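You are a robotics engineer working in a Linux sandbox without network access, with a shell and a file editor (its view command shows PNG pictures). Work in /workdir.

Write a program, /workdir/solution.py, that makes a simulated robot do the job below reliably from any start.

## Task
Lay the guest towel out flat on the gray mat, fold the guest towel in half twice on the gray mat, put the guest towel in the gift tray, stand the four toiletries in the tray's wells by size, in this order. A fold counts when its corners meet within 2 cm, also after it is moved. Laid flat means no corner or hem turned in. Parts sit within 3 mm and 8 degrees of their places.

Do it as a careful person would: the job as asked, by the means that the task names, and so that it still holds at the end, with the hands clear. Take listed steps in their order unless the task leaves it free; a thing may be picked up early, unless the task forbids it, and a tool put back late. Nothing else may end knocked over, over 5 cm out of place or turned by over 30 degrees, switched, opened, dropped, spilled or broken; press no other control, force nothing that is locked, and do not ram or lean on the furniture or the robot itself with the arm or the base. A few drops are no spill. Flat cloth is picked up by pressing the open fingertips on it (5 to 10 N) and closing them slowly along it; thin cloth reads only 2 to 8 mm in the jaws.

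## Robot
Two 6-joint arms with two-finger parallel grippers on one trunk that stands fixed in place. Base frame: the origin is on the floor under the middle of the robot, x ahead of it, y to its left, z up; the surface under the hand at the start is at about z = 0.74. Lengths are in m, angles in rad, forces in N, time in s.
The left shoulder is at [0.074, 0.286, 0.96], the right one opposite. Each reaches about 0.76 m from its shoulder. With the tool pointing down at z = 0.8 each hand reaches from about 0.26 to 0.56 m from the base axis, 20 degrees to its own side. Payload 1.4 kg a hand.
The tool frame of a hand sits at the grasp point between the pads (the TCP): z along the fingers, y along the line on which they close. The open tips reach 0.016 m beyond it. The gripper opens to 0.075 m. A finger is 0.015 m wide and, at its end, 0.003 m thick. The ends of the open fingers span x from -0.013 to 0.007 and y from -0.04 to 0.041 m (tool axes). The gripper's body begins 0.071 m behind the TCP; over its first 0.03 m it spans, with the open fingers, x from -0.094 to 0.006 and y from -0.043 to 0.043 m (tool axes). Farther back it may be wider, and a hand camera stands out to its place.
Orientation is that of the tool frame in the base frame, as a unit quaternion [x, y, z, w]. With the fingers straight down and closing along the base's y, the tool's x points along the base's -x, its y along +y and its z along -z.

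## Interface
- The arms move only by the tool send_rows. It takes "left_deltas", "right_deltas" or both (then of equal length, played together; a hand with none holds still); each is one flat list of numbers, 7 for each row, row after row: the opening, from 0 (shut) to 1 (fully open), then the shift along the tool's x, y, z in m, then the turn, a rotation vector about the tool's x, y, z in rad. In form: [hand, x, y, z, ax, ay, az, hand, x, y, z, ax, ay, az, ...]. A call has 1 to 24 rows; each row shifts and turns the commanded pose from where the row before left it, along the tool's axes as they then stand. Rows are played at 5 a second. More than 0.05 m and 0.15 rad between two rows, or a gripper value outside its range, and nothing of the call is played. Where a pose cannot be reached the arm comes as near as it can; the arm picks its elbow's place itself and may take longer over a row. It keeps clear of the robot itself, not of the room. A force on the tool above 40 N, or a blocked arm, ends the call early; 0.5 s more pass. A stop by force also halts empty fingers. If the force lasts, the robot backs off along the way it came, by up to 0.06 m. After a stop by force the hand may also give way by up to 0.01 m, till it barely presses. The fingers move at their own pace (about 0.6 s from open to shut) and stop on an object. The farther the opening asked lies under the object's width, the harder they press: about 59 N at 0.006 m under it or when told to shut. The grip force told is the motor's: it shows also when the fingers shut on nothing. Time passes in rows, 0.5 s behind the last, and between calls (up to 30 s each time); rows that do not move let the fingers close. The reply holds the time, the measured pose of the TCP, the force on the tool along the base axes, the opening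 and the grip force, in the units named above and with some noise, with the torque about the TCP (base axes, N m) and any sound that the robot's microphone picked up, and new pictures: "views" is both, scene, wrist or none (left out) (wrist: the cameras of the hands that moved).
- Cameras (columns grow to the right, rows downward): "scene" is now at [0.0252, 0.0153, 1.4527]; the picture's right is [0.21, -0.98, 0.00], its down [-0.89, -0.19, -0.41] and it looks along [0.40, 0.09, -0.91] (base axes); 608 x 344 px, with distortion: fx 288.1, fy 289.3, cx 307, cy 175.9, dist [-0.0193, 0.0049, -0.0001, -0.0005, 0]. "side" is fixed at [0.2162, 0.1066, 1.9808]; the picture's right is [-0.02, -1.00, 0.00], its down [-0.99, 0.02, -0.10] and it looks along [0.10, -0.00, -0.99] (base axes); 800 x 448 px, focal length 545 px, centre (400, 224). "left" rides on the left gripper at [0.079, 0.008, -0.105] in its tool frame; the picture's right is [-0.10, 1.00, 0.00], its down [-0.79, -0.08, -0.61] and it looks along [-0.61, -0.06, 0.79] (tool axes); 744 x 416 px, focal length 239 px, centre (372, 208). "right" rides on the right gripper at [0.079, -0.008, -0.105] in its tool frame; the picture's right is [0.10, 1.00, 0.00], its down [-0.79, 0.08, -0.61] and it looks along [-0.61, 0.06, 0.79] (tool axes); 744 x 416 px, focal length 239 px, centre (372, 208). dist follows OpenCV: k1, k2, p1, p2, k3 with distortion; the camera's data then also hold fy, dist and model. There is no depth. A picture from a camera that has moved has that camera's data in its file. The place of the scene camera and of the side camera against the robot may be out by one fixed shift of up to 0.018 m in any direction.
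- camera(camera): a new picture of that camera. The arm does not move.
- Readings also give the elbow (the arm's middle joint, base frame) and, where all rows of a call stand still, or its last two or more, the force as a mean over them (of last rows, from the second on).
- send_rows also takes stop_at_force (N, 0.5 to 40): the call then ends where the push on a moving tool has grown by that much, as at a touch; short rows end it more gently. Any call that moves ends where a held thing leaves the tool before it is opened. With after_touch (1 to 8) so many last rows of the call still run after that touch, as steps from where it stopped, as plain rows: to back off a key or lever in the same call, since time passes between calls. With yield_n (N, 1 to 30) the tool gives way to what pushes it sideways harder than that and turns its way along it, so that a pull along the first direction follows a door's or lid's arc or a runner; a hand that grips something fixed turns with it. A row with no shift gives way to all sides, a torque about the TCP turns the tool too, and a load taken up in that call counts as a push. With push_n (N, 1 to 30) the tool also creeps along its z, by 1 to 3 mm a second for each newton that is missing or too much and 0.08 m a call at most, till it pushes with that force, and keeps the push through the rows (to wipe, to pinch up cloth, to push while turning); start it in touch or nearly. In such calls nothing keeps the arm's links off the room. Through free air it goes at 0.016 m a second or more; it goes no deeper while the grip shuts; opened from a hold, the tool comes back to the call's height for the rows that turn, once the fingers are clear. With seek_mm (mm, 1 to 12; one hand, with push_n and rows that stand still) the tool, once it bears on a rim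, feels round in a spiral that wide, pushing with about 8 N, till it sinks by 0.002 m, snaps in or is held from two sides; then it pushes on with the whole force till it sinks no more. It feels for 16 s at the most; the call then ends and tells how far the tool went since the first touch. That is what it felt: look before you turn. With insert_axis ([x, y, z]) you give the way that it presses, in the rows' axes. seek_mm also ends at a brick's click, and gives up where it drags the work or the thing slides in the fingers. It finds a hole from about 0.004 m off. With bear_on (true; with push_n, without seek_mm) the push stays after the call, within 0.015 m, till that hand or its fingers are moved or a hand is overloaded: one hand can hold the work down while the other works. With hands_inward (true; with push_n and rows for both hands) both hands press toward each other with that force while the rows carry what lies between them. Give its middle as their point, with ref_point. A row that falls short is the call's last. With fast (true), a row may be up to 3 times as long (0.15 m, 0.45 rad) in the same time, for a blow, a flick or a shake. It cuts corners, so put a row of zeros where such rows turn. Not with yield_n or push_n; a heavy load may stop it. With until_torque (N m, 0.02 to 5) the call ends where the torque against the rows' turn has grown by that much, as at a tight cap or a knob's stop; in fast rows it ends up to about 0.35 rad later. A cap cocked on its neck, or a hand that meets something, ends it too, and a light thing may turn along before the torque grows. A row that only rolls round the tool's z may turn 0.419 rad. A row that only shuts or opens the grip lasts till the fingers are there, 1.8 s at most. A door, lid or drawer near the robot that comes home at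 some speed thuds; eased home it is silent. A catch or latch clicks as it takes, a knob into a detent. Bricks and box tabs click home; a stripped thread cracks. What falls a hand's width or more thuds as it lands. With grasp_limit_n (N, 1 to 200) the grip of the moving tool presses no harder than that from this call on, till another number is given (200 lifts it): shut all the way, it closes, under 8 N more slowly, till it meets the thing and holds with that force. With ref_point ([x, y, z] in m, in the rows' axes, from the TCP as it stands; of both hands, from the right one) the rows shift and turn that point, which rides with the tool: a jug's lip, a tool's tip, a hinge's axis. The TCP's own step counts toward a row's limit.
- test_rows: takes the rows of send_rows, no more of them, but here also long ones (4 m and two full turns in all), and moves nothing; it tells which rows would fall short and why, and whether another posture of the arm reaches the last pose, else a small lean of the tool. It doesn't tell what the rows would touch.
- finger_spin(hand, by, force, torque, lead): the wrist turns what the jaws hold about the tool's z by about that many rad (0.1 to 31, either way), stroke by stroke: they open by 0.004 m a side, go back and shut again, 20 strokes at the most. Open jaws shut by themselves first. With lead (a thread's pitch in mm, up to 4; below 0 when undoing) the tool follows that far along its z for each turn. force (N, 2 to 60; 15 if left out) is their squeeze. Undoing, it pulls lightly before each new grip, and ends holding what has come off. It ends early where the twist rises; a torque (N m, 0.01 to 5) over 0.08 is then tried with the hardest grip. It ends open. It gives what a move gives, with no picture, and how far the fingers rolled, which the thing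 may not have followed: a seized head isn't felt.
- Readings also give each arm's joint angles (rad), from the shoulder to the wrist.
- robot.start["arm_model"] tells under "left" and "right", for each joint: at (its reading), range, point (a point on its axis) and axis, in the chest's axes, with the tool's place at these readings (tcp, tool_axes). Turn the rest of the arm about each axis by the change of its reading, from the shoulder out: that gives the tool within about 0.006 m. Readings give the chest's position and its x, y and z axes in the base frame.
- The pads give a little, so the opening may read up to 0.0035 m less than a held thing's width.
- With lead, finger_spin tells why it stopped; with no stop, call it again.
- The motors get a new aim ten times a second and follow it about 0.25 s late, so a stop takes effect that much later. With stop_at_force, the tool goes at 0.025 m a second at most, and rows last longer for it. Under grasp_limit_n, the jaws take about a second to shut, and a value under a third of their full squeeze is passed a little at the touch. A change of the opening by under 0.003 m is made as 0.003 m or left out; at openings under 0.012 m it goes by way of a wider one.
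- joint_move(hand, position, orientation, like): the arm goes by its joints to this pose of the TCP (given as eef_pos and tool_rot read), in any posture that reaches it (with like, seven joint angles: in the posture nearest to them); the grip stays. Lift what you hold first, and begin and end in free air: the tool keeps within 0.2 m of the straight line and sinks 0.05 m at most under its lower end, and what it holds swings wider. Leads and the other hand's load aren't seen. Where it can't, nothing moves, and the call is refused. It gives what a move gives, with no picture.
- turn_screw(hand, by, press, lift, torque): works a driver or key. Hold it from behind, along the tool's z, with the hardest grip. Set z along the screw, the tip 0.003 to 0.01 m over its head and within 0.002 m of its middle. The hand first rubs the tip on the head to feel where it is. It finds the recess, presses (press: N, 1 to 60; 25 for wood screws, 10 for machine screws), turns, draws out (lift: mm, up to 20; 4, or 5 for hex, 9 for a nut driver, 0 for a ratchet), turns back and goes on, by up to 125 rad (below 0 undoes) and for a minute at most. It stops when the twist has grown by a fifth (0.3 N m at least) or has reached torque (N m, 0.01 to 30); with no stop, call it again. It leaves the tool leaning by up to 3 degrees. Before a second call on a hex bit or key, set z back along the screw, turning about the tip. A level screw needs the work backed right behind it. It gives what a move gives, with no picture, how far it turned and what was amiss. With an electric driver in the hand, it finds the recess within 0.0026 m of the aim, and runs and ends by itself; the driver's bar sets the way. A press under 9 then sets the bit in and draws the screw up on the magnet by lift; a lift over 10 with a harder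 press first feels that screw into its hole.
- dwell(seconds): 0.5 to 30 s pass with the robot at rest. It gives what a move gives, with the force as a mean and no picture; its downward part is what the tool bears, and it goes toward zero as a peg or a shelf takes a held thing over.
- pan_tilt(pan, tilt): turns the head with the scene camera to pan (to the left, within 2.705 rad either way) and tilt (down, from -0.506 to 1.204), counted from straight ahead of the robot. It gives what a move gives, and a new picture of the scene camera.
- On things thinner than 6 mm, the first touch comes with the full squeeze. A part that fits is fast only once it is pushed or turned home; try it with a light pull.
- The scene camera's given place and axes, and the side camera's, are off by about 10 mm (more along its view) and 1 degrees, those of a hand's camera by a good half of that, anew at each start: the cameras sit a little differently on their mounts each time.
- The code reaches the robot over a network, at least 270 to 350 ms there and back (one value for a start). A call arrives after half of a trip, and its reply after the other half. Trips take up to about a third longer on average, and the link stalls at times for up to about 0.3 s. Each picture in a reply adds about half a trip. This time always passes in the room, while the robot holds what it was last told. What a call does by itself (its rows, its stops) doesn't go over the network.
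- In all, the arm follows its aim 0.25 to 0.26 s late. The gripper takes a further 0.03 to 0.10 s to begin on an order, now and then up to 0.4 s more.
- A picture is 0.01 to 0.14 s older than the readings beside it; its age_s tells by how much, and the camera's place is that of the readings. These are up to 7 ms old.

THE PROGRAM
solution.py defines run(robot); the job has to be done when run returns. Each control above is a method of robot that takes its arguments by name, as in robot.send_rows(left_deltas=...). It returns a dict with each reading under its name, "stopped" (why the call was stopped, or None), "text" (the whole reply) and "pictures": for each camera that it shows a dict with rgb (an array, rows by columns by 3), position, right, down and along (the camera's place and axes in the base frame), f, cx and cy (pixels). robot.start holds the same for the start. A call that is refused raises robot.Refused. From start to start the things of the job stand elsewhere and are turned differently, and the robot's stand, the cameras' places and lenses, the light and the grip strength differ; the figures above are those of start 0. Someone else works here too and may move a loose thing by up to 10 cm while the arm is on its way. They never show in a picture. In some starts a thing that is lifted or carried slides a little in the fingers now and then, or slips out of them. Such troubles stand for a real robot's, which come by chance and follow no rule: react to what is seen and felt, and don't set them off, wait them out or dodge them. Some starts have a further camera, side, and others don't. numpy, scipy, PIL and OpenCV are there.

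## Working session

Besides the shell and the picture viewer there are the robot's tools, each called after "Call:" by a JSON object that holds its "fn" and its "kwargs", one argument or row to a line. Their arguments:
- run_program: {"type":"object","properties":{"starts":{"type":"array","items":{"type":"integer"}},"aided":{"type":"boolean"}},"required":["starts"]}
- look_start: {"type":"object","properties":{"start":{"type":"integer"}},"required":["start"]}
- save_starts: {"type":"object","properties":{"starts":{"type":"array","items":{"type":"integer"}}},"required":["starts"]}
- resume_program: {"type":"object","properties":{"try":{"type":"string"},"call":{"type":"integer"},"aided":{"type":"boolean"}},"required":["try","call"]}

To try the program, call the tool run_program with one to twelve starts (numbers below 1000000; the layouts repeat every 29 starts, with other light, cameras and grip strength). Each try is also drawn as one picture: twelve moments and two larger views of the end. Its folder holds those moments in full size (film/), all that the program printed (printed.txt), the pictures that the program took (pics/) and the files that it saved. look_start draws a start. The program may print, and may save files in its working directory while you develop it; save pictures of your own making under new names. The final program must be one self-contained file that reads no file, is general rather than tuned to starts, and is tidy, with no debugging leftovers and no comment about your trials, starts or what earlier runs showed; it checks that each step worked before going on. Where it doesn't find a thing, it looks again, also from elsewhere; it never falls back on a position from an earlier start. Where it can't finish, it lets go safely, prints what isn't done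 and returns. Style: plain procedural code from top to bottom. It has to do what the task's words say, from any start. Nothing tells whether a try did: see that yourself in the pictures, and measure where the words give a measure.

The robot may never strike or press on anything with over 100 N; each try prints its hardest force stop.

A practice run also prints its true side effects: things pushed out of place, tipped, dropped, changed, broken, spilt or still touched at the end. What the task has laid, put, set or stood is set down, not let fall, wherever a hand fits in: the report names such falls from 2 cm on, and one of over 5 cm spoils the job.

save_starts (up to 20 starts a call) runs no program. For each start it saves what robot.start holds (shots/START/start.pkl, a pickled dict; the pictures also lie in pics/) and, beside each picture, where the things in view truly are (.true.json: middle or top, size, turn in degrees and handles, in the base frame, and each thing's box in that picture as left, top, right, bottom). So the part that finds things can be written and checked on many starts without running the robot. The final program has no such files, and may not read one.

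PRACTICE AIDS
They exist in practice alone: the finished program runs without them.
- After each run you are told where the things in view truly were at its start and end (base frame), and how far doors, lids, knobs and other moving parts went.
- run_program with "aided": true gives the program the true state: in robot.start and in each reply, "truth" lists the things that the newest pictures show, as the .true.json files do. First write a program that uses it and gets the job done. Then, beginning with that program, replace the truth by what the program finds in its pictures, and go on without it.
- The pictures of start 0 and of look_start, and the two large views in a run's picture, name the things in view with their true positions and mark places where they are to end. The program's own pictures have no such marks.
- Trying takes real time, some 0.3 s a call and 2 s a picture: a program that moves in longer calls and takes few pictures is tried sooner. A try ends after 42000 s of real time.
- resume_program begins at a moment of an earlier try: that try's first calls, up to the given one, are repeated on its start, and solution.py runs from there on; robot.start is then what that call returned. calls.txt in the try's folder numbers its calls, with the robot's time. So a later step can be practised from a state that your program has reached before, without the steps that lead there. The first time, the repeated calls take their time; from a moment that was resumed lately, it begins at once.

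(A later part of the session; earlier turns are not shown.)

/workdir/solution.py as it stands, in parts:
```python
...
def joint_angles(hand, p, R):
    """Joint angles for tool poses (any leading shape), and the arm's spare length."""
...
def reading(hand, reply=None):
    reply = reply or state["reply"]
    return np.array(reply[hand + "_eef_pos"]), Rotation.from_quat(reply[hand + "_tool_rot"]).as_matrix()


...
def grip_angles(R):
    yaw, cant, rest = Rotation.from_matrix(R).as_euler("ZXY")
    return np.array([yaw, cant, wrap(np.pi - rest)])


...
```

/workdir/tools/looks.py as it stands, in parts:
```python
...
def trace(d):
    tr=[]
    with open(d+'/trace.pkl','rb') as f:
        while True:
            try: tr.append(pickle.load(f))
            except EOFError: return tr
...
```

View /workdir/tmp/m.png

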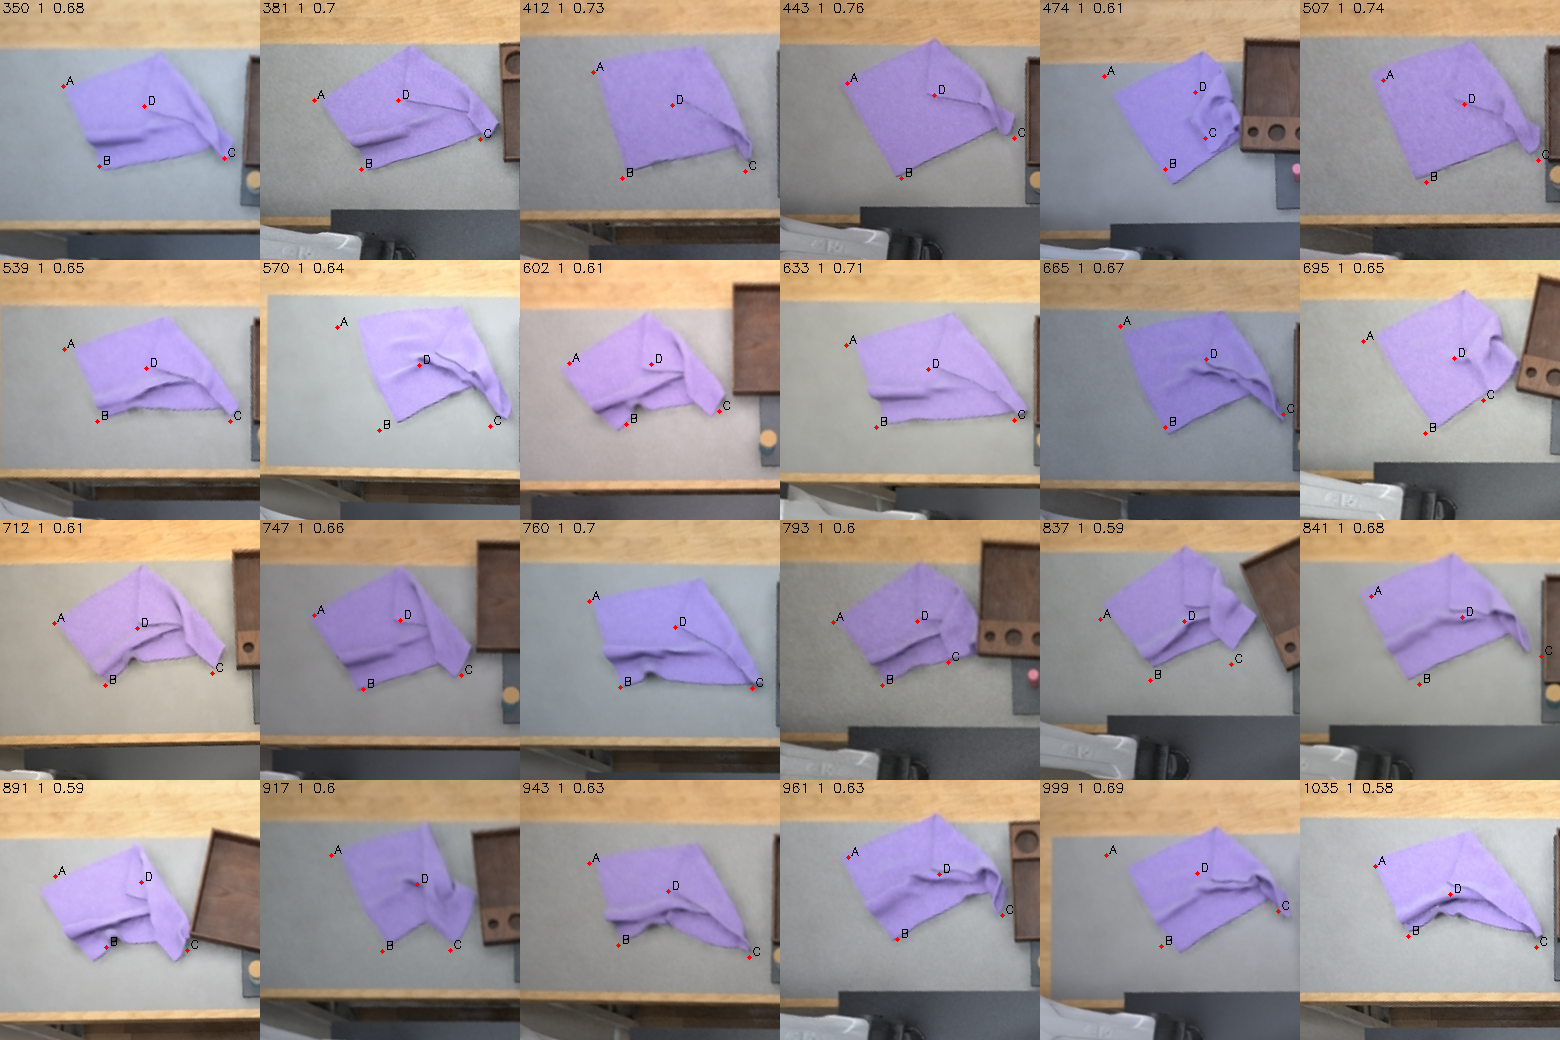

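```bash
cd /workdir; for n in 712 747 760 793 837 891 917 943 961 1035; do echo == $n; grep -E '^\[[0-9]+\] (pair|MISS|anchor|spread|drift .* None|place \[[0-9])|passed its limit|out of reach' runs/025_start$n/log.txt | sed 's/array//g' | cut -c1-170 | head -${H:-13}; done; python tools/looks.py 025_start712,025_start760,025_start793,025_start837,025_start891,025_start917 1 6
```

```text
== 712
[38] anchor [0.355  0.0652 0.1993] 0.0 [0.1993 0.     0.    ]
[59] pair BC 1.03 0.25 0.2515631133532898 [0.02, 0.02] 2.0019350675136787 1.536663247288118
[97] spread 0.015172522907463293 0.05 [np.float64(0.14400000000000002), np.float64(0.459)] [([1.5701, 0.    , 0.    ]), ([1.5701, 0.25  , 0.    ])]
[100] MISS
[111] pair BC -0.51 0.84 0.21648094604375714 [0.02, 0.02] 1.6509811740962128 0.8500561098214294
[150] spread 0.006113995563542196 0.05 [np.float64(0.14400000000000002), np.float64(0.459)] [([1.5701, 0.    , 0.    ]), ([1.5701, 0.25  , 0.    ])]
[173] pair B- -0.46 0.0 0.3600222215363938 [0.02, 0.02] 1.7165444535033338 1.8979668823180613
[211] spread 0.012239949041358278 0.05 [np.float64(0.14400000000000002), np.float64(0.459)] [([1.5701, 0.    , 0.    ]), ([1.5701, 0.25  , 0.    ])]
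[251] anchor [0.355  0.0652 0.1993] 0.0 [0.1993 0.     0.    ]
[277] pair -B 0.75 0.0 0.31761612049768534 [0.02, 0.02] 2.009277625398406 1.6862229871618213
[314] spread 0.05279126859956601 0.05 [np.float64(0.108), np.float64(0.459)] [([1.5701, 0.    , 0.    ]), ([1.5701, 0.25  , 0.    ])]
== 747
[14] place [0.2546 0.2756 0.003 ]
[38] anchor [0.3551 0.0929 0.203 ] 0.0 [0.203 0.    0.   ]
[58] pair BC 0.82 0.15 0.22854321254414908 [0.02, 0.02] 1.8536443624917314 1.6509811740962128
  #32 t=79.6 real=357 send_rows {'left_deltas': 13, 'fast': True, 'views': 'wrist'} l [0.3279, 0.2983, 0.8403] F[-0.1, 0.1, 1.8] w0.075 g0.1  ['NOTE left hand out of reac
  #34 t=83.1 real=380 send_rows {'left_deltas': 3} l [0.3369, 0.3008, 0.8404] F[-4.0, -0.7, 0.3] w0.063 g0.0  ['NOTE left hand out of reach, approached as far as the arm 
  #35 t=84.2 real=386 send_rows {'left_deltas': 2} l [0.3369, 0.3, 0.84] F[0.8, 1.4, 0.5] w0.05 g0.0  ['NOTE left hand out of reach, approached as far as the arm can: row
  #36 t=85.7 real=396 send_rows {'left_deltas': 1} l [0.3373, 0.3006, 0.8401] F[4.1, 1.1, -0.2] w0.038 g0.0  ['NOTE left hand out of reach, approached as far as the arm c
[86] MISS
  #37 t=92.2 real=440 send_rows {'right_deltas': 6} r [0.3873, 0.0976, 0.7658] F[1.5, 1.8, 12.4] w0.0398 g0.0  ['NOTE right hand out of reach, approached as far as the ar
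  #38 t=93.3 real=448 send_rows {'right_deltas': 2} r [0.3873, 0.0976, 0.7658] F[1.4, 2.9, 11.3] w0.0398 g0.1  ['NOTE right hand out of reach, approached as far as the ar
  #39 t=94.4 real=454 send_rows {'right_deltas': 1} r [0.3873, 0.0976, 0.7658] F[1.5, 3.0, 12.4] w0.0398 g0.0  ['NOTE right hand out of reach, approached as far as the ar
  #40 t=95.6 real=461 send_rows {'left_deltas': 13, 'right_deltas': 13, 'fast': True} l [0.3435, 0.3002, 0.8666] F[1.0, 0.2, -2.7] w0.038 g0.1 r [0.3873, 0.0976, 0.7658] 
  #41 t=96.7 real=467 send_rows {'left_deltas': 12, 'right_deltas': 12, 'fast': True} l [0.3439, 0.3011, 0.8941] F[-0.2, 0.0, -3.2] w0.038 g0.0 r [0.3835, 0.1007, 0.7893]
== 760
[37] anchor [0.3848 0.1246 0.1944] 0.0 [0.1944 0.     0.    ]
[57] pair BC -0.69 0.25 0.3141018942954661 [0.02, 0.02] 1.7921107691426879 1.4262711573479738
[91] spread 0.03537196647482155 0.05 [np.float64(0.18000000000000002), np.float64(0.6863530129942187)] [([1.5652, 0.    , 0.    ]), ([1.5652, 0.55  , 0.    ])]
[114] pair BC -0.69 0.05 0.3300000000000003 [0.02, 0.02] 1.8313987185422376 1.7033478590915707
[152] spread 0.037359023773780864 0.05 [np.float64(0.18000000000000002), np.float64(0.6863530129942187)] [([1.5652, 0.    , 0.    ]), ([1.5652, 0.55  , 0.    ])]
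[175] pair BC -0.7 0.05 0.34037626239207724 [0.045, 0.02] 1.7086719553560108 1.7165444535033338
[213] spread 0.029255128026091592 0.05 [np.float64(0.25), np.float64(0.7907238622482728)] [([1.5652, 0.1   , 0.    ]), ([1.5652, 0.4   , 0.    ])]
[254] anchor [0.3848 0.1246 0.1944] 0.0 [0.1944 0.     0.    ]
  #102 t=259.3 real=1548 send_rows {'left_deltas': 24} l [0.3952, 0.4447, 1.0871] F[-7.2, -3.9, -7.6] w0.0028 g52.1  ['NOTE left hand out of reach, approached as far as t
  #103 t=260.4 real=1553 send_rows {'left_deltas': 24} l [0.3938, 0.4494, 1.0858] F[-7.5, -4.2, -7.2] w0.0028 g51.9  ['NOTE left hand out of reach, approached as far as t
  #104 t=261.4 real=1556 send_rows {'left_deltas': 24} l [0.3933, 0.454, 1.0854] F[-6.6, -3.5, -8.1] w0.0028 g52.4  ['NOTE left hand out of reach, approached as far as th
  #105 t=262.5 real=1561 send_rows {'left_deltas': 24} l [0.3928, 0.4577, 1.0838] F[-7.1, -3.5, -6.4] w0.0028 g51.6  ['NOTE left hand out of reach, approached as far as t
  #106 t=263.6 real=1565 send_rows {'left_deltas': 24} l [0.3915, 0.4616, 1.084] F[-8.2, -3.4, -6.2] w0.0028 g51.4  ['NOTE left hand out of reach, approached as far as th
== 793
[36] anchor [0.355  0.2412 0.1973] 0.0 [0.1973 0.     0.    ]
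[56] pair AB -0.08 38.15 0.1852349858962935 [0.02, 0.02] 1.7138796204630529 1.8471236017699617
[56] pair A- 1.34 0.84 0.3337304301378587 [0.02, 0.02] 1.7138796204630529 1.8979668823180613
  #27 t=64.1 real=298 send_rows {'right_deltas': 8} r [0.3501, 0.2368, 0.7731] F[1.2, 2.3, -0.9] w0.0385 g0.1  ['NOTE right hand out of reach, approached as far as the ar
  #28 t=65.4 real=301 send_rows {'right_deltas': 6} r [0.3501, 0.236, 0.773] F[1.1, 3.1, -1.8] w0.0385 g0.0  ['NOTE right hand out of reach, approached as far as the arm 
  #29 t=66.6 real=304 send_rows {'right_deltas': 4} r [0.3515, 0.2366, 0.7752] F[-1.9, -4.0, 1.8] w0.0385 g0.0  ['NOTE right hand out of reach, approached as far as the a
  #31 t=69.1 real=312 send_rows {'right_deltas': 8} r [0.3514, 0.2349, 0.7744] F[-2.4, -1.3, 2.2] w0.0385 g0.0  ['NOTE right hand out of reach, approached as far as the a
  #32 t=70.1 real=314 send_rows {'right_deltas': 7} r [0.3512, 0.235, 0.7744] F[-0.7, -1.6, 3.2] w0.0385 g0.1  ['NOTE right hand out of reach, approached as far as the ar
  #33 t=71.3 real=318 send_rows {'right_deltas': 6} r [0.3518, 0.2342, 0.7736] F[0.6, 1.4, 1.5] w0.0385 g0.1  ['NOTE right hand out of reach, approached as far as the arm
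  #34 t=72.4 real=320 send_rows {'right_deltas': 4} r [0.3513, 0.2331, 0.7723] F[-0.8, 1.1, 0.9] w0.0385 g0.0  ['NOTE right hand out of reach, approached as far as the ar
[102] spread 0.005063963135110927 0.05 [np.float64(0.32200000000000006), np.float64(1.0445947836360592)] [([1.5681, 0.1   , 0.    ]), ([1.5681, 0.8   , 0.    ])]
[126] pair -A -0.18 111.92 0.31453457679562064 [0.02, 0.02] 1.5707963267948966 1.695151321341658
[126] pair A- 0.49 0.87 0.3758403916558201 [0.02, 0.02] 1.695151321341658 1.7263911547719264
== 837
[38] anchor [0.3549 0.2248 0.1921] 0.0 [0.1921 0.     0.    ]
[58] pair AC 0.35 0.55 0.32006249389767644 [0.02, 0.02] 1.7030667233103913 1.608752771983211
[97] spread 0.010789348245260844 0.05 [np.float64(0.3003388807822075), np.float64(0.9852157443951377)] [([1.5629, 0.1   , 0.    ]), ([1.4879, 0.8   , 0.    ])]
[121] pair AC 0.42 0.45 0.3625520652264999 [0.02, 0.02] 1.8588517738455226 1.5909955993759646
[160] spread 0.009251858007614189 0.05 [np.float64(0.3003388807822075), np.float64(0.9852157443951377)] [([1.5629, 0.1   , 0.    ]), ([1.4879, 0.8   , 0.    ])]
[185] pair AC 0.51 0.4 0.3803366929445544 [0.02, 0.02] 1.8521226109407816 1.642103791580187
[224] spread 0.004773961736815879 0.05 [np.float64(0.3003388807822075), np.float64(0.9852157443951377)] [([1.5629, 0.1   , 0.    ]), ([1.4879, 0.8   , 0.    ])]
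[267] anchor [0.3549 0.2248 0.1921] 0.0 [0.1921 0.     0.    ]
  #103 t=272.7 real=1603 send_rows {'left_deltas': 24} l [0.3568, 0.5667, 1.0924] F[-6.8, -5.3, -7.4] w0.0025 g50.7  ['NOTE left hand out of reach, approached as far as t
  #104 t=273.8 real=1609 send_rows {'left_deltas': 24} l [0.3527, 0.5678, 1.0917] F[-6.5, -4.8, -7.8] w0.0025 g51.2  ['NOTE left hand out of reach, approached as far as t
  #105 t=275.0 real=1614 send_rows {'left_deltas': 24} l [0.3553, 0.5769, 1.092] F[-6.9, -4.8, -7.3] w0.0025 g50.6  ['NOTE left hand out of reach, approached as far as th
[297] pair AC -0.68 0.6 0.3560898762952974 [0.02, 0.02] 1.7825278220241842 1.56605702578543
[337] MISS
== 891
[37] anchor [0.3843 0.217  0.197 ] 0.0 [0.197 0.    0.   ]
[57] pair AB -0.14 50.38 0.19694669329541958 [0.02, 0.02] 1.6648575614228829 1.8521226109407816
[57] pair AC 0.31 0.89 0.3463697446371438 [0.02, 0.02] 1.6648575614228829 1.5300026439270313
[96] spread 0.011396460675096642 0.05 [np.float64(0.3493936459145719), np.float64(0.914594783636059)] [([1.5678, 0.15  , 0.    ]), ([1.5678, 0.8   , 0.    ])]
[119] pair AC -0.7 0.5 0.3344846782739087 [0.02, 0.02] 1.7105821952323528 1.7027269339928535
[157] spread 0.003445519363609262 0.05 [np.float64(0.3493936459145719), np.float64(0.914594783636059)] [([1.5678, 0.15  , 0.    ]), ([1.5678, 0.8   , 0.    ])]
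[181] pair AC 0.41 0.4 0.3840052082980129 [0.02, 0.02] 1.6872877874895469 1.6285831575658343
[220] spread 0.008639990750799298 0.05 [np.float64(0.3493936459145719), np.float64(0.914594783636059)] [([1.5678, 0.15  , 0.    ]), ([1.5678, 0.8   , 0.    ])]
[260] anchor [0.3843 0.217  0.197 ] 0.0 [0.197 0.    0.   ]
  #104 t=265.1 real=1554 send_rows {'left_deltas': 24} l [0.3854, 0.5401, 1.0856] F[-5.6, -6.8, -8.4] w0.0034 g7.3  ['NOTE left hand out of reach, approached as far as th
  #105 t=266.3 real=1559 send_rows {'left_deltas': 24} l [0.3834, 0.5411, 1.0838] F[-5.9, -5.4, -6.0] w0.0034 g8.0  ['NOTE left hand out of reach, approached as far as th
  #106 t=267.3 real=1563 send_rows {'left_deltas': 24} l [0.3828, 0.542, 1.0831] F[-3.3, -2.6, -2.7] w0.0034 g7.5  ['NOTE left hand out of reach, approached as far as the
  #107 t=268.3 real=1568 send_rows {'left_deltas': 24} l [0.3823, 0.5443, 1.0821] F[-6.4, -6.6, -6.3] w0.0034 g8.3  ['NOTE left hand out of reach, approached as far as th
== 917
[32] anchor [0.3854 0.214  0.1961] 0.0 [0.1961 0.     0.    ]
[51] pair AC 0.27 0.89 0.34983424646537997 [0.02, 0.02] 1.7645947798572335 1.704870855172636
[90] MISS
[107] pair DA -0.03 119.58 0.25312447530809834 [0.02, 0.02] 1.8571225692747397 1.4131412643149701
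[107] pair AC 1.12 10.81 0.426018778928817 [0.02, 0.02] 1.4131412643149701 1.7569564043868147
[124] anchor [0.3854 0.214  0.1961] 0.0 [0.1961 0.     0.    ]
[149] pair -A 1.75 1.11 0.2980603965641865 [0.02, 0.02] 1.876203611344825 2.114628783097019
[149] pair AD 2.8 1.52 0.3448187929913336 [0.02, 0.02] 2.114628783097019 1.9018924034990285
[149] pair DA 3.85 1.26 0.3448187929913336 [0.02, 0.02] 1.9018924034990285 2.114628783097019
[166] anchor [0.3854 0.214  0.1961] 0.0 [0.1961 0.     0.    ]
  #65 t=171.7 real=958 send_rows {'left_deltas': 24} l [0.4157, 0.5357, 1.0849] F[-5.1, -6.6, -6.3] w0.0024 g52.5  ['NOTE left hand out of reach, approached as far as the
  #66 t=172.7 real=965 send_rows {'left_deltas': 24} l [0.4147, 0.537, 1.0842] F[-7.4, -6.9, -7.4] w0.0024 g51.9  ['NOTE left hand out of reach, approached as far as the 
  #67 t=173.8 real=972 send_rows {'left_deltas': 24} l [0.4123, 0.5365, 1.0804] F[6.6, 7.5, 4.8] w0.0024 g51.6  ['NOTE left hand out of reach, approached as far as the ar
== 943
[38] anchor [0.3622 0.2222 0.1961] 0.0 [0.1961 0.     0.    ]
[58] pair BC -0.34 10.71 0.3006659275674584 [0.02, 0.02] 1.8981965385951232 1.0751230579789282
[58] pair -C 1.21 10.71 0.3542485003496842 [0.02, 0.02] 2.054441269768853 1.0751230579789282
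[58] pair -A 1.84 98.74 0.24437675830569508 [0.02, 0.02] 2.1224513093234436 1.6262948320406134
[58] pair C- 2.41 1.37 0.27280029325497457 [0.02, 0.02] 1.0751230579789282 2.1224513093234436
[75] anchor [0.3622 0.2222 0.1961] 0.0 [0.1961 0.     0.    ]
  #32 t=80.5 real=417 send_rows {'left_deltas': 24} l [0.447, 0.5368, 1.0795] F[-1.3, -2.2, 0.9] w0.0041 g53.4  ['NOTE left hand out of reach, approached as far as the ar
  #33 t=81.7 real=425 send_rows {'left_deltas': 24} l [0.445, 0.5345, 1.0764] F[-0.9, -0.9, -0.4] w0.0041 g53.4  ['NOTE left hand out of reach, approached as far as the a
  #34 t=82.8 real=431 send_rows {'left_deltas': 24} l [0.4426, 0.5334, 1.0735] F[7.1, 8.2, 5.6] w0.0041 g52.4  ['NOTE left hand out of reach, approached as far as the arm
  #35 t=83.9 real=437 send_rows {'left_deltas': 24} l [0.4418, 0.5331, 1.0726] F[3.2, 3.8, 2.2] w0.0041 g53.1  ['NOTE left hand out of reach, approached as far as the arm
  #36 t=85.0 real=443 send_rows {'left_deltas': 24} l [0.4415, 0.5352, 1.0735] F[3.2, 2.8, 1.3] w0.0041 g52.9  ['NOTE left hand out of reach, approached as far as the arm
  #37 t=86.1 real=450 send_rows {'left_deltas': 24} l [0.4407, 0.5355, 1.0722] F[8.2, 8.8, 5.8] w0.0041 g53.6  ['NOTE left hand out of reach, approached as far as the arm
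  #38 t=87.2 real=457 send_rows {'left_deltas': 24} l [0.4392, 0.5371, 1.0738] F[-5.1, -4.7, -5.0] w0.0041 g52.5  ['NOTE left hand out of reach, approached as far as the 
== 961
[36] anchor [0.355  0.1571 0.1995] 0.0 [0.1995 0.     0.    ]
[56] pair BC -0.62 0.83 0.24544653185571824 [0.02, 0.02] 1.8091671565816474 1.0204103791181054
  #32 t=75.2 real=358 send_rows {'left_deltas': 3} l [0.3212, 0.3386, 0.8108] F[0.8, 2.6, -4.3] w0.0386 g0.0 stopped in row 3 (right hand): the force on the tool passed i
[75] MISS
  #33 t=77.1 real=372 send_rows {'right_deltas': 6} r [0.3762, 0.1381, 0.7597] F[-0.9, -2.0, 5.8] w0.0392 g0.1  ['NOTE right hand out of reach, approached as far as the a
  #34 t=78.1 real=379 send_rows {'right_deltas': 2} r [0.376, 0.1383, 0.7595] F[-5.3, -13.7, 5.5] w0.039 g0.1  ['NOTE right hand out of reach, approached as far as the ar
  #35 t=79.2 real=386 send_rows {'right_deltas': 1} r [0.3761, 0.1383, 0.7595] F[-5.5, -11.7, 5.3] w0.039 g0.0  ['NOTE right hand out of reach, approached as far as the a
[83] pair BC -0.6 11.35 0.26000000000000023 [0.02, 0.02] 1.8091671565816474 0.9070959454205442
[83] pair -A 1.29 77.27 0.23400000000000024 [0.02, 0.02] 2.1486982637571423 1.6900435337529014
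[83] pair C- 1.91 1.4 0.26019223662515395 [0.02, 0.02] 0.9070959454205442 2.1486982637571423
[83] pair -B 4.24 91.92 0.2968164415931168 [0.02, 0.02] 2.1486982637571423 1.8091671565816474
[100] anchor [0.355  0.1571 0.1995] 0.0 [0.1995 0.     0.    ]
[124] pair CB 0.13 0.4 0.365775887668939 [0.045, 0.045] 1.5614508044874065 1.8382683834739153
== 1035
[14] place [0.2842 0.308  0.0027]
[38] anchor [0.3847 0.1253 0.2027] 0.0 [0.2027 0.     0.    ]
[58] pair BC 0.6 0.3 0.2981677380267694 [0.02, 0.02] 1.923786714621807 1.0858753317700294
[98] MISS
[109] pair -- 1.23 0.0 0.19096596555407475 [0.02, 0.02] 1.90420816015496 1.848457823793467
[109] pair -- 1.59 0.87 0.19096596555407475 [0.02, 0.02] 1.848457823793467 1.90420816015496
[109] pair -- 2.85 33.13 0.1524729484203675 [0.02, 0.02] 1.9934302309291876 1.90420816015496
[109] pair -- 2.87 0.0 0.14671059948074658 [0.02, 0.02] 2.004150175876928 1.848457823793467
[127] anchor [0.3847 0.1253 0.2027] 0.0 [0.2027 0.     0.    ]
  #52 t=132.6 real=825 send_rows {'left_deltas': 24} l [0.3876, 0.4063, 1.0884] F[-6.5, -2.8, -7.0] w0.0034 g60.2  ['NOTE left hand out of reach, approached as far as the
  #53 t=133.7 real=834 send_rows {'left_deltas': 24} l [0.3859, 0.4094, 1.0875] F[-4.5, -3.2, -4.7] w0.0034 g60.1  ['NOTE left hand out of reach, approached as far as the
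  #54 t=134.9 real=844 send_rows {'left_deltas': 24} l [0.3861, 0.4126, 1.0864] F[-6.7, -2.1, -6.8] w0.0034 g60.5  ['NOTE left hand out of reach, approached as far as the
  #55 t=136.0 real=852 send_rows {'left_deltas': 24} l [0.3881, 0.4191, 1.086] F[-7.9, -4.1, -7.5] w0.0034 g60.5  ['NOTE left hand out of reach, approached as far as the 
```

```bash
cd /workdir; for r in 024 025; do for d in runs/${r}_start*; do echo -n "$(grep -c 'out of reach' $d/log.txt) "; done; echo; done; cat > tmp/oor.py <<'E'
import sys,re,numpy as np
sys.path.insert(0,'/workdir/tools'); from looks import trace
import importlib.util
sp=importlib.util.spec_from_file_location('sol','/workdir/solution.py');m=importlib.util.module_from_spec(sp);sp.loader.exec_module(m)
np.set_printoptions(precision=3,suppress=True,linewidth=200)
for a in sys.argv[1:]:
    run,n=a.split(':'); e=trace('/workdir/runs/'+run)[int(n)]; r=e['reply']
    print(a,[l[:420] for l in r['text'].split('\n') if 'out of reach' in l or 'limit' in l][:1])
    for h in ('left','right'):
        if h+'_deltas' in e['kw']:
            p,R=m.reading(h,r); q,sp=m.joint_angles(h,p,R); print('   ',h,p,'q',np.array(r[h+'_joint angles']),'ik',q,'spare',round(sp,3),'err',e['st']['error'][h][:10],'angles',m.grip_angles(R))
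E
python tmp/oor.py 025_start747:32 025_start760:102 025_start793:27 025_start793:31 025_start943:32 025_start961:32 025_start1035:52; python tools/looks.py 025_start712,025_start760,025_start793,025_start837,025_start891,025_start917 1 6
```

```text
0 0 0 0 0 0 9 0 0 0 0 27 
9 0 9 9 7 3 6 9 9 21 3 0 
025_start747:32 ['left hand out of reach, approached as far as the arm can: row 10 (row 10: the arm would meet the other arm; short by 0.017 m and 0.0 rad)']
    left [0.328 0.298 0.84 ] q [-0.166  0.03   0.     2.398  0.611  1.557  1.703] ik [-0.165  0.028  2.399  0.61   1.558  1.703] spare 0.272 err [-0.002 -0.005  0.002  0.055 -0.022  0.024 -0.001  0.008 -0.006 -0.003] angles [ 1.869 -0.102 -0.027]
025_start760:102 ['left hand out of reach, approached as far as the arm can: row 21 (row 21: joint 4 at its end (1 is at the shoulder); short by 0.005 m and 0.052 rad)']
    left [0.395 0.445 1.087] q [-0.492  0.356  0.     0.963  1.518  1.422  0.152] ik [-0.492  0.356  0.961  1.52   1.424  0.151] spare 0.033 err [ 0.015 -0.003 -0.    -0.008  0.048 -0.048  0.002  0.     0.004  0.003] angles [ 0.594 -0.184  0.283]
025_start793:27 ['right hand out of reach, approached as far as the arm can: row 2 (row 2: the arm is stretched; short by 0.005 m and 0.017 rad)']
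    right [0.35  0.237 0.773] q [ 1.056  1.447  0.     0.314  0.899  1.393 -0.438] ik [ 1.057  1.435  0.338  0.886  1.392 -0.438] spare 0.001 err [ 0.005  0.007 -0.002 -0.058  0.035 -0.016  0.043 -0.013 -0.001  0.014] angles [ 1.525 -0.054  0.509]
025_start793:31 ['right hand out of reach, approached as far as the arm can: row 1 (row 1: the arm is stretched; short by 0.008 m and 0.035 rad)']
    right [0.351 0.235 0.774] q [ 1.052  1.461  0.     0.278  0.925  1.391 -0.429] ik [ 1.053  1.458  0.286  0.922  1.391 -0.43 ] spare 0.0 err [ 0.005  0.007 -0.002 -0.058  0.035 -0.016  0.043 -0.013 -0.001  0.014] angles [ 1.515 -0.047  0.505]
025_start943:32 ['left hand out of reach, approached as far as the arm can: row 20 (row 20: joint 4 at its end (1 is at the shoulder); short by 0.004 m and 0.052 rad)']
    left [0.447 0.537 1.079] q [-0.728  0.71   0.     0.517  1.524  1.119  0.202] ik [-0.728  0.709  0.52   1.522  1.119  0.203] spare 0.005 err [-0.006 -0.005 -0.002 -0.05  -0.006  0.001 -0.022 -0.013 -0.002 -0.002] angles [ 0.754 -0.492  0.338]
025_start961:32 ['stopped in row 3 (right hand): the force on the tool passed its limit at 48 N (the readings are from after the stop) (forearm on the other arm); the commanded pose is now the measured one']
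    left [0.321 0.339 0.811] q [-0.459  0.201  0.     2.417  0.501  1.337  1.55 ] ik [-0.459  0.201  2.417  0.502  1.338  1.55 ] spare 0.276 err [-0.004 -0.001 -0.004 -0.008 -0.028  0.007 -0.006 -0.005 -0.002 -0.   ] angles [ 2.01  -0.027 -0.232]
025_start1035:52 ['left hand out of reach, approached as far as the arm can: row 21 (row 21: joint 4 at its end (1 is at the shoulder); short by 0.018 m and 0.122 rad)']
    left [0.388 0.406 1.088] q [-0.445  0.286  0.     1.061  1.524  1.356  0.227] ik [-0.444  0.285  1.064  1.522  1.358  0.227] spare 0.043 err [ 0.008 -0.007 -0.001  0.002  0.004  0.001 -0.006 -0.001 -0.003  0.   ] angles [ 0.613 -0.261  0.225]
```

View /workdir/tmp/m.png

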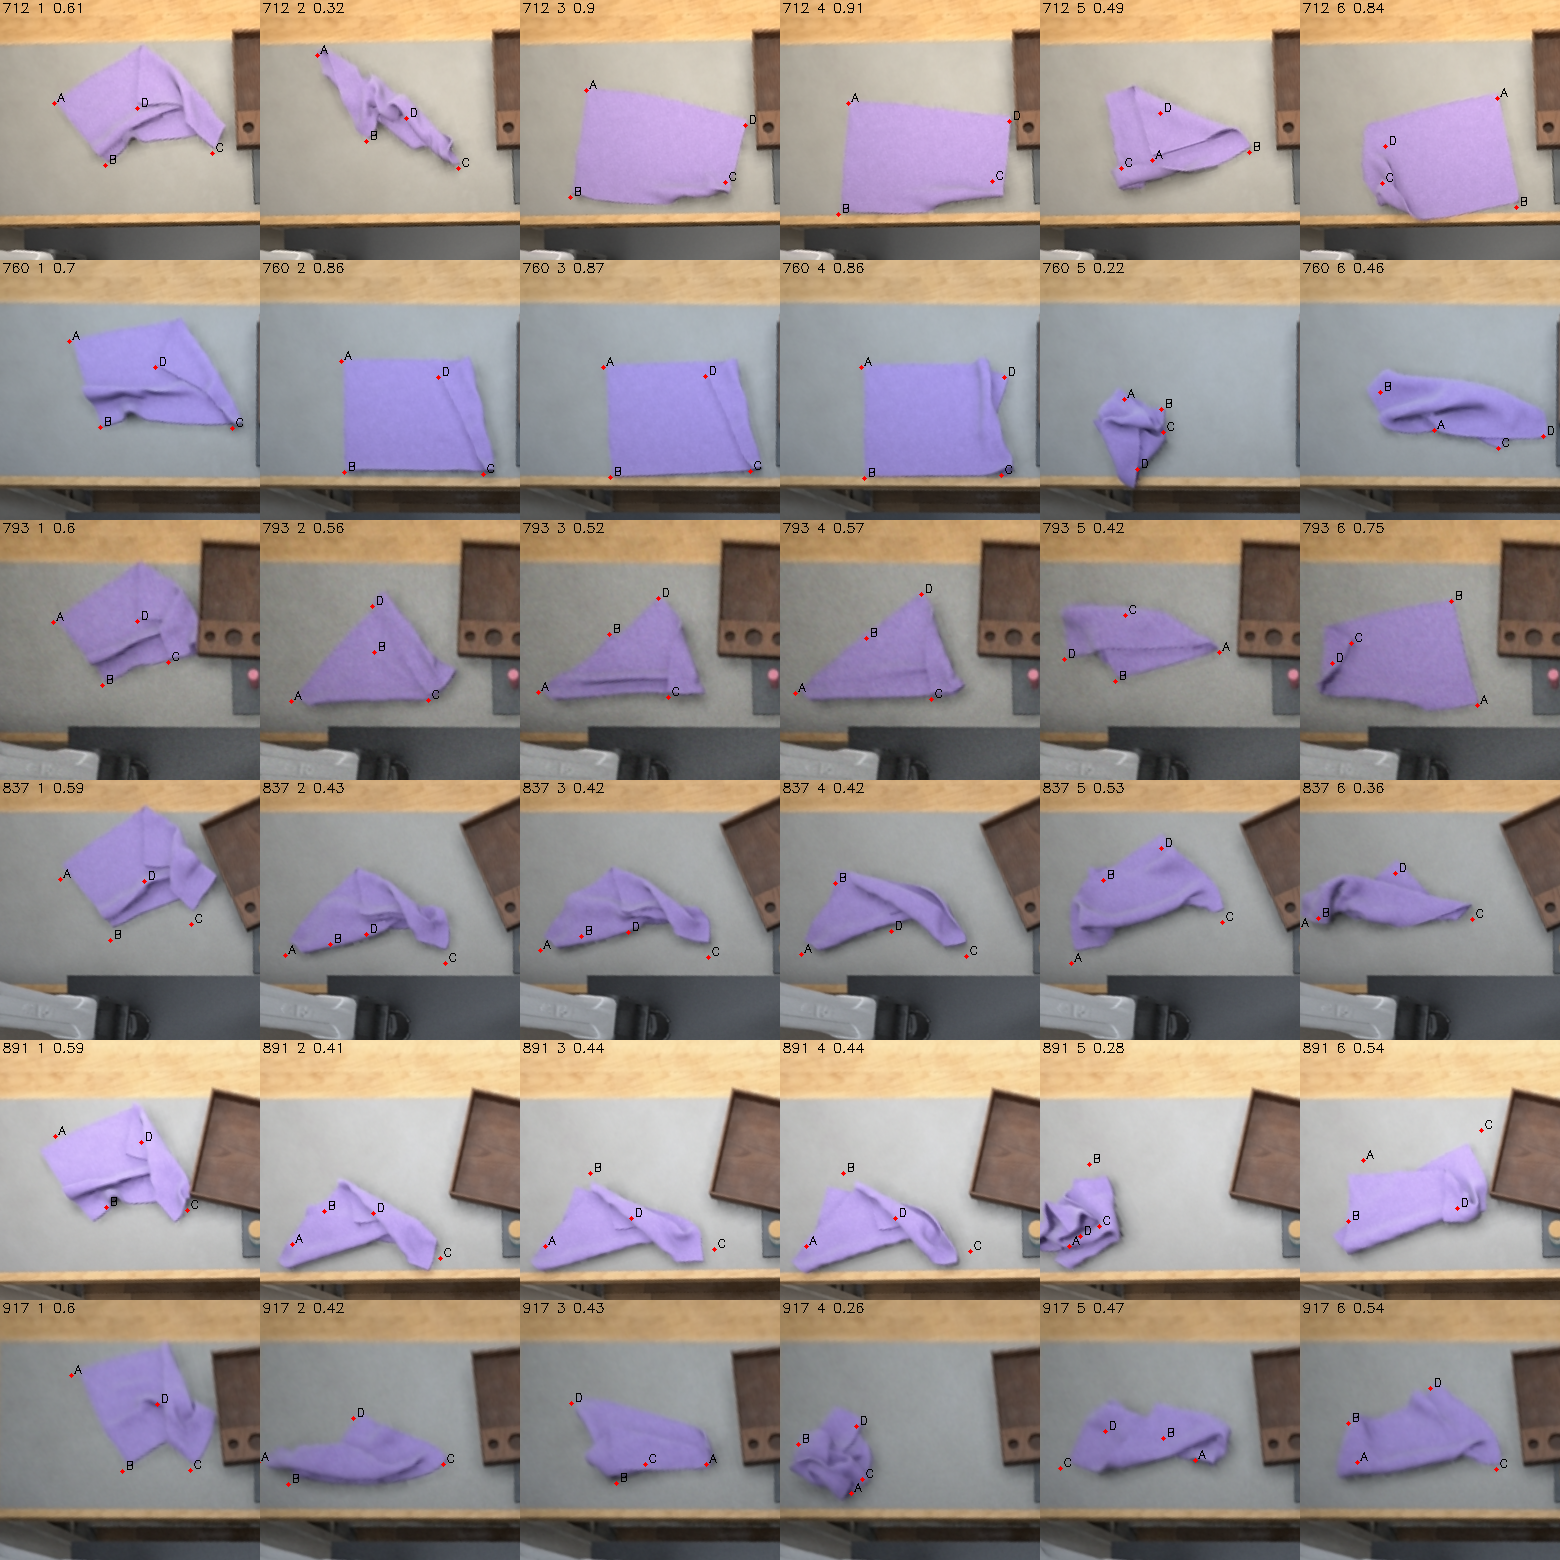

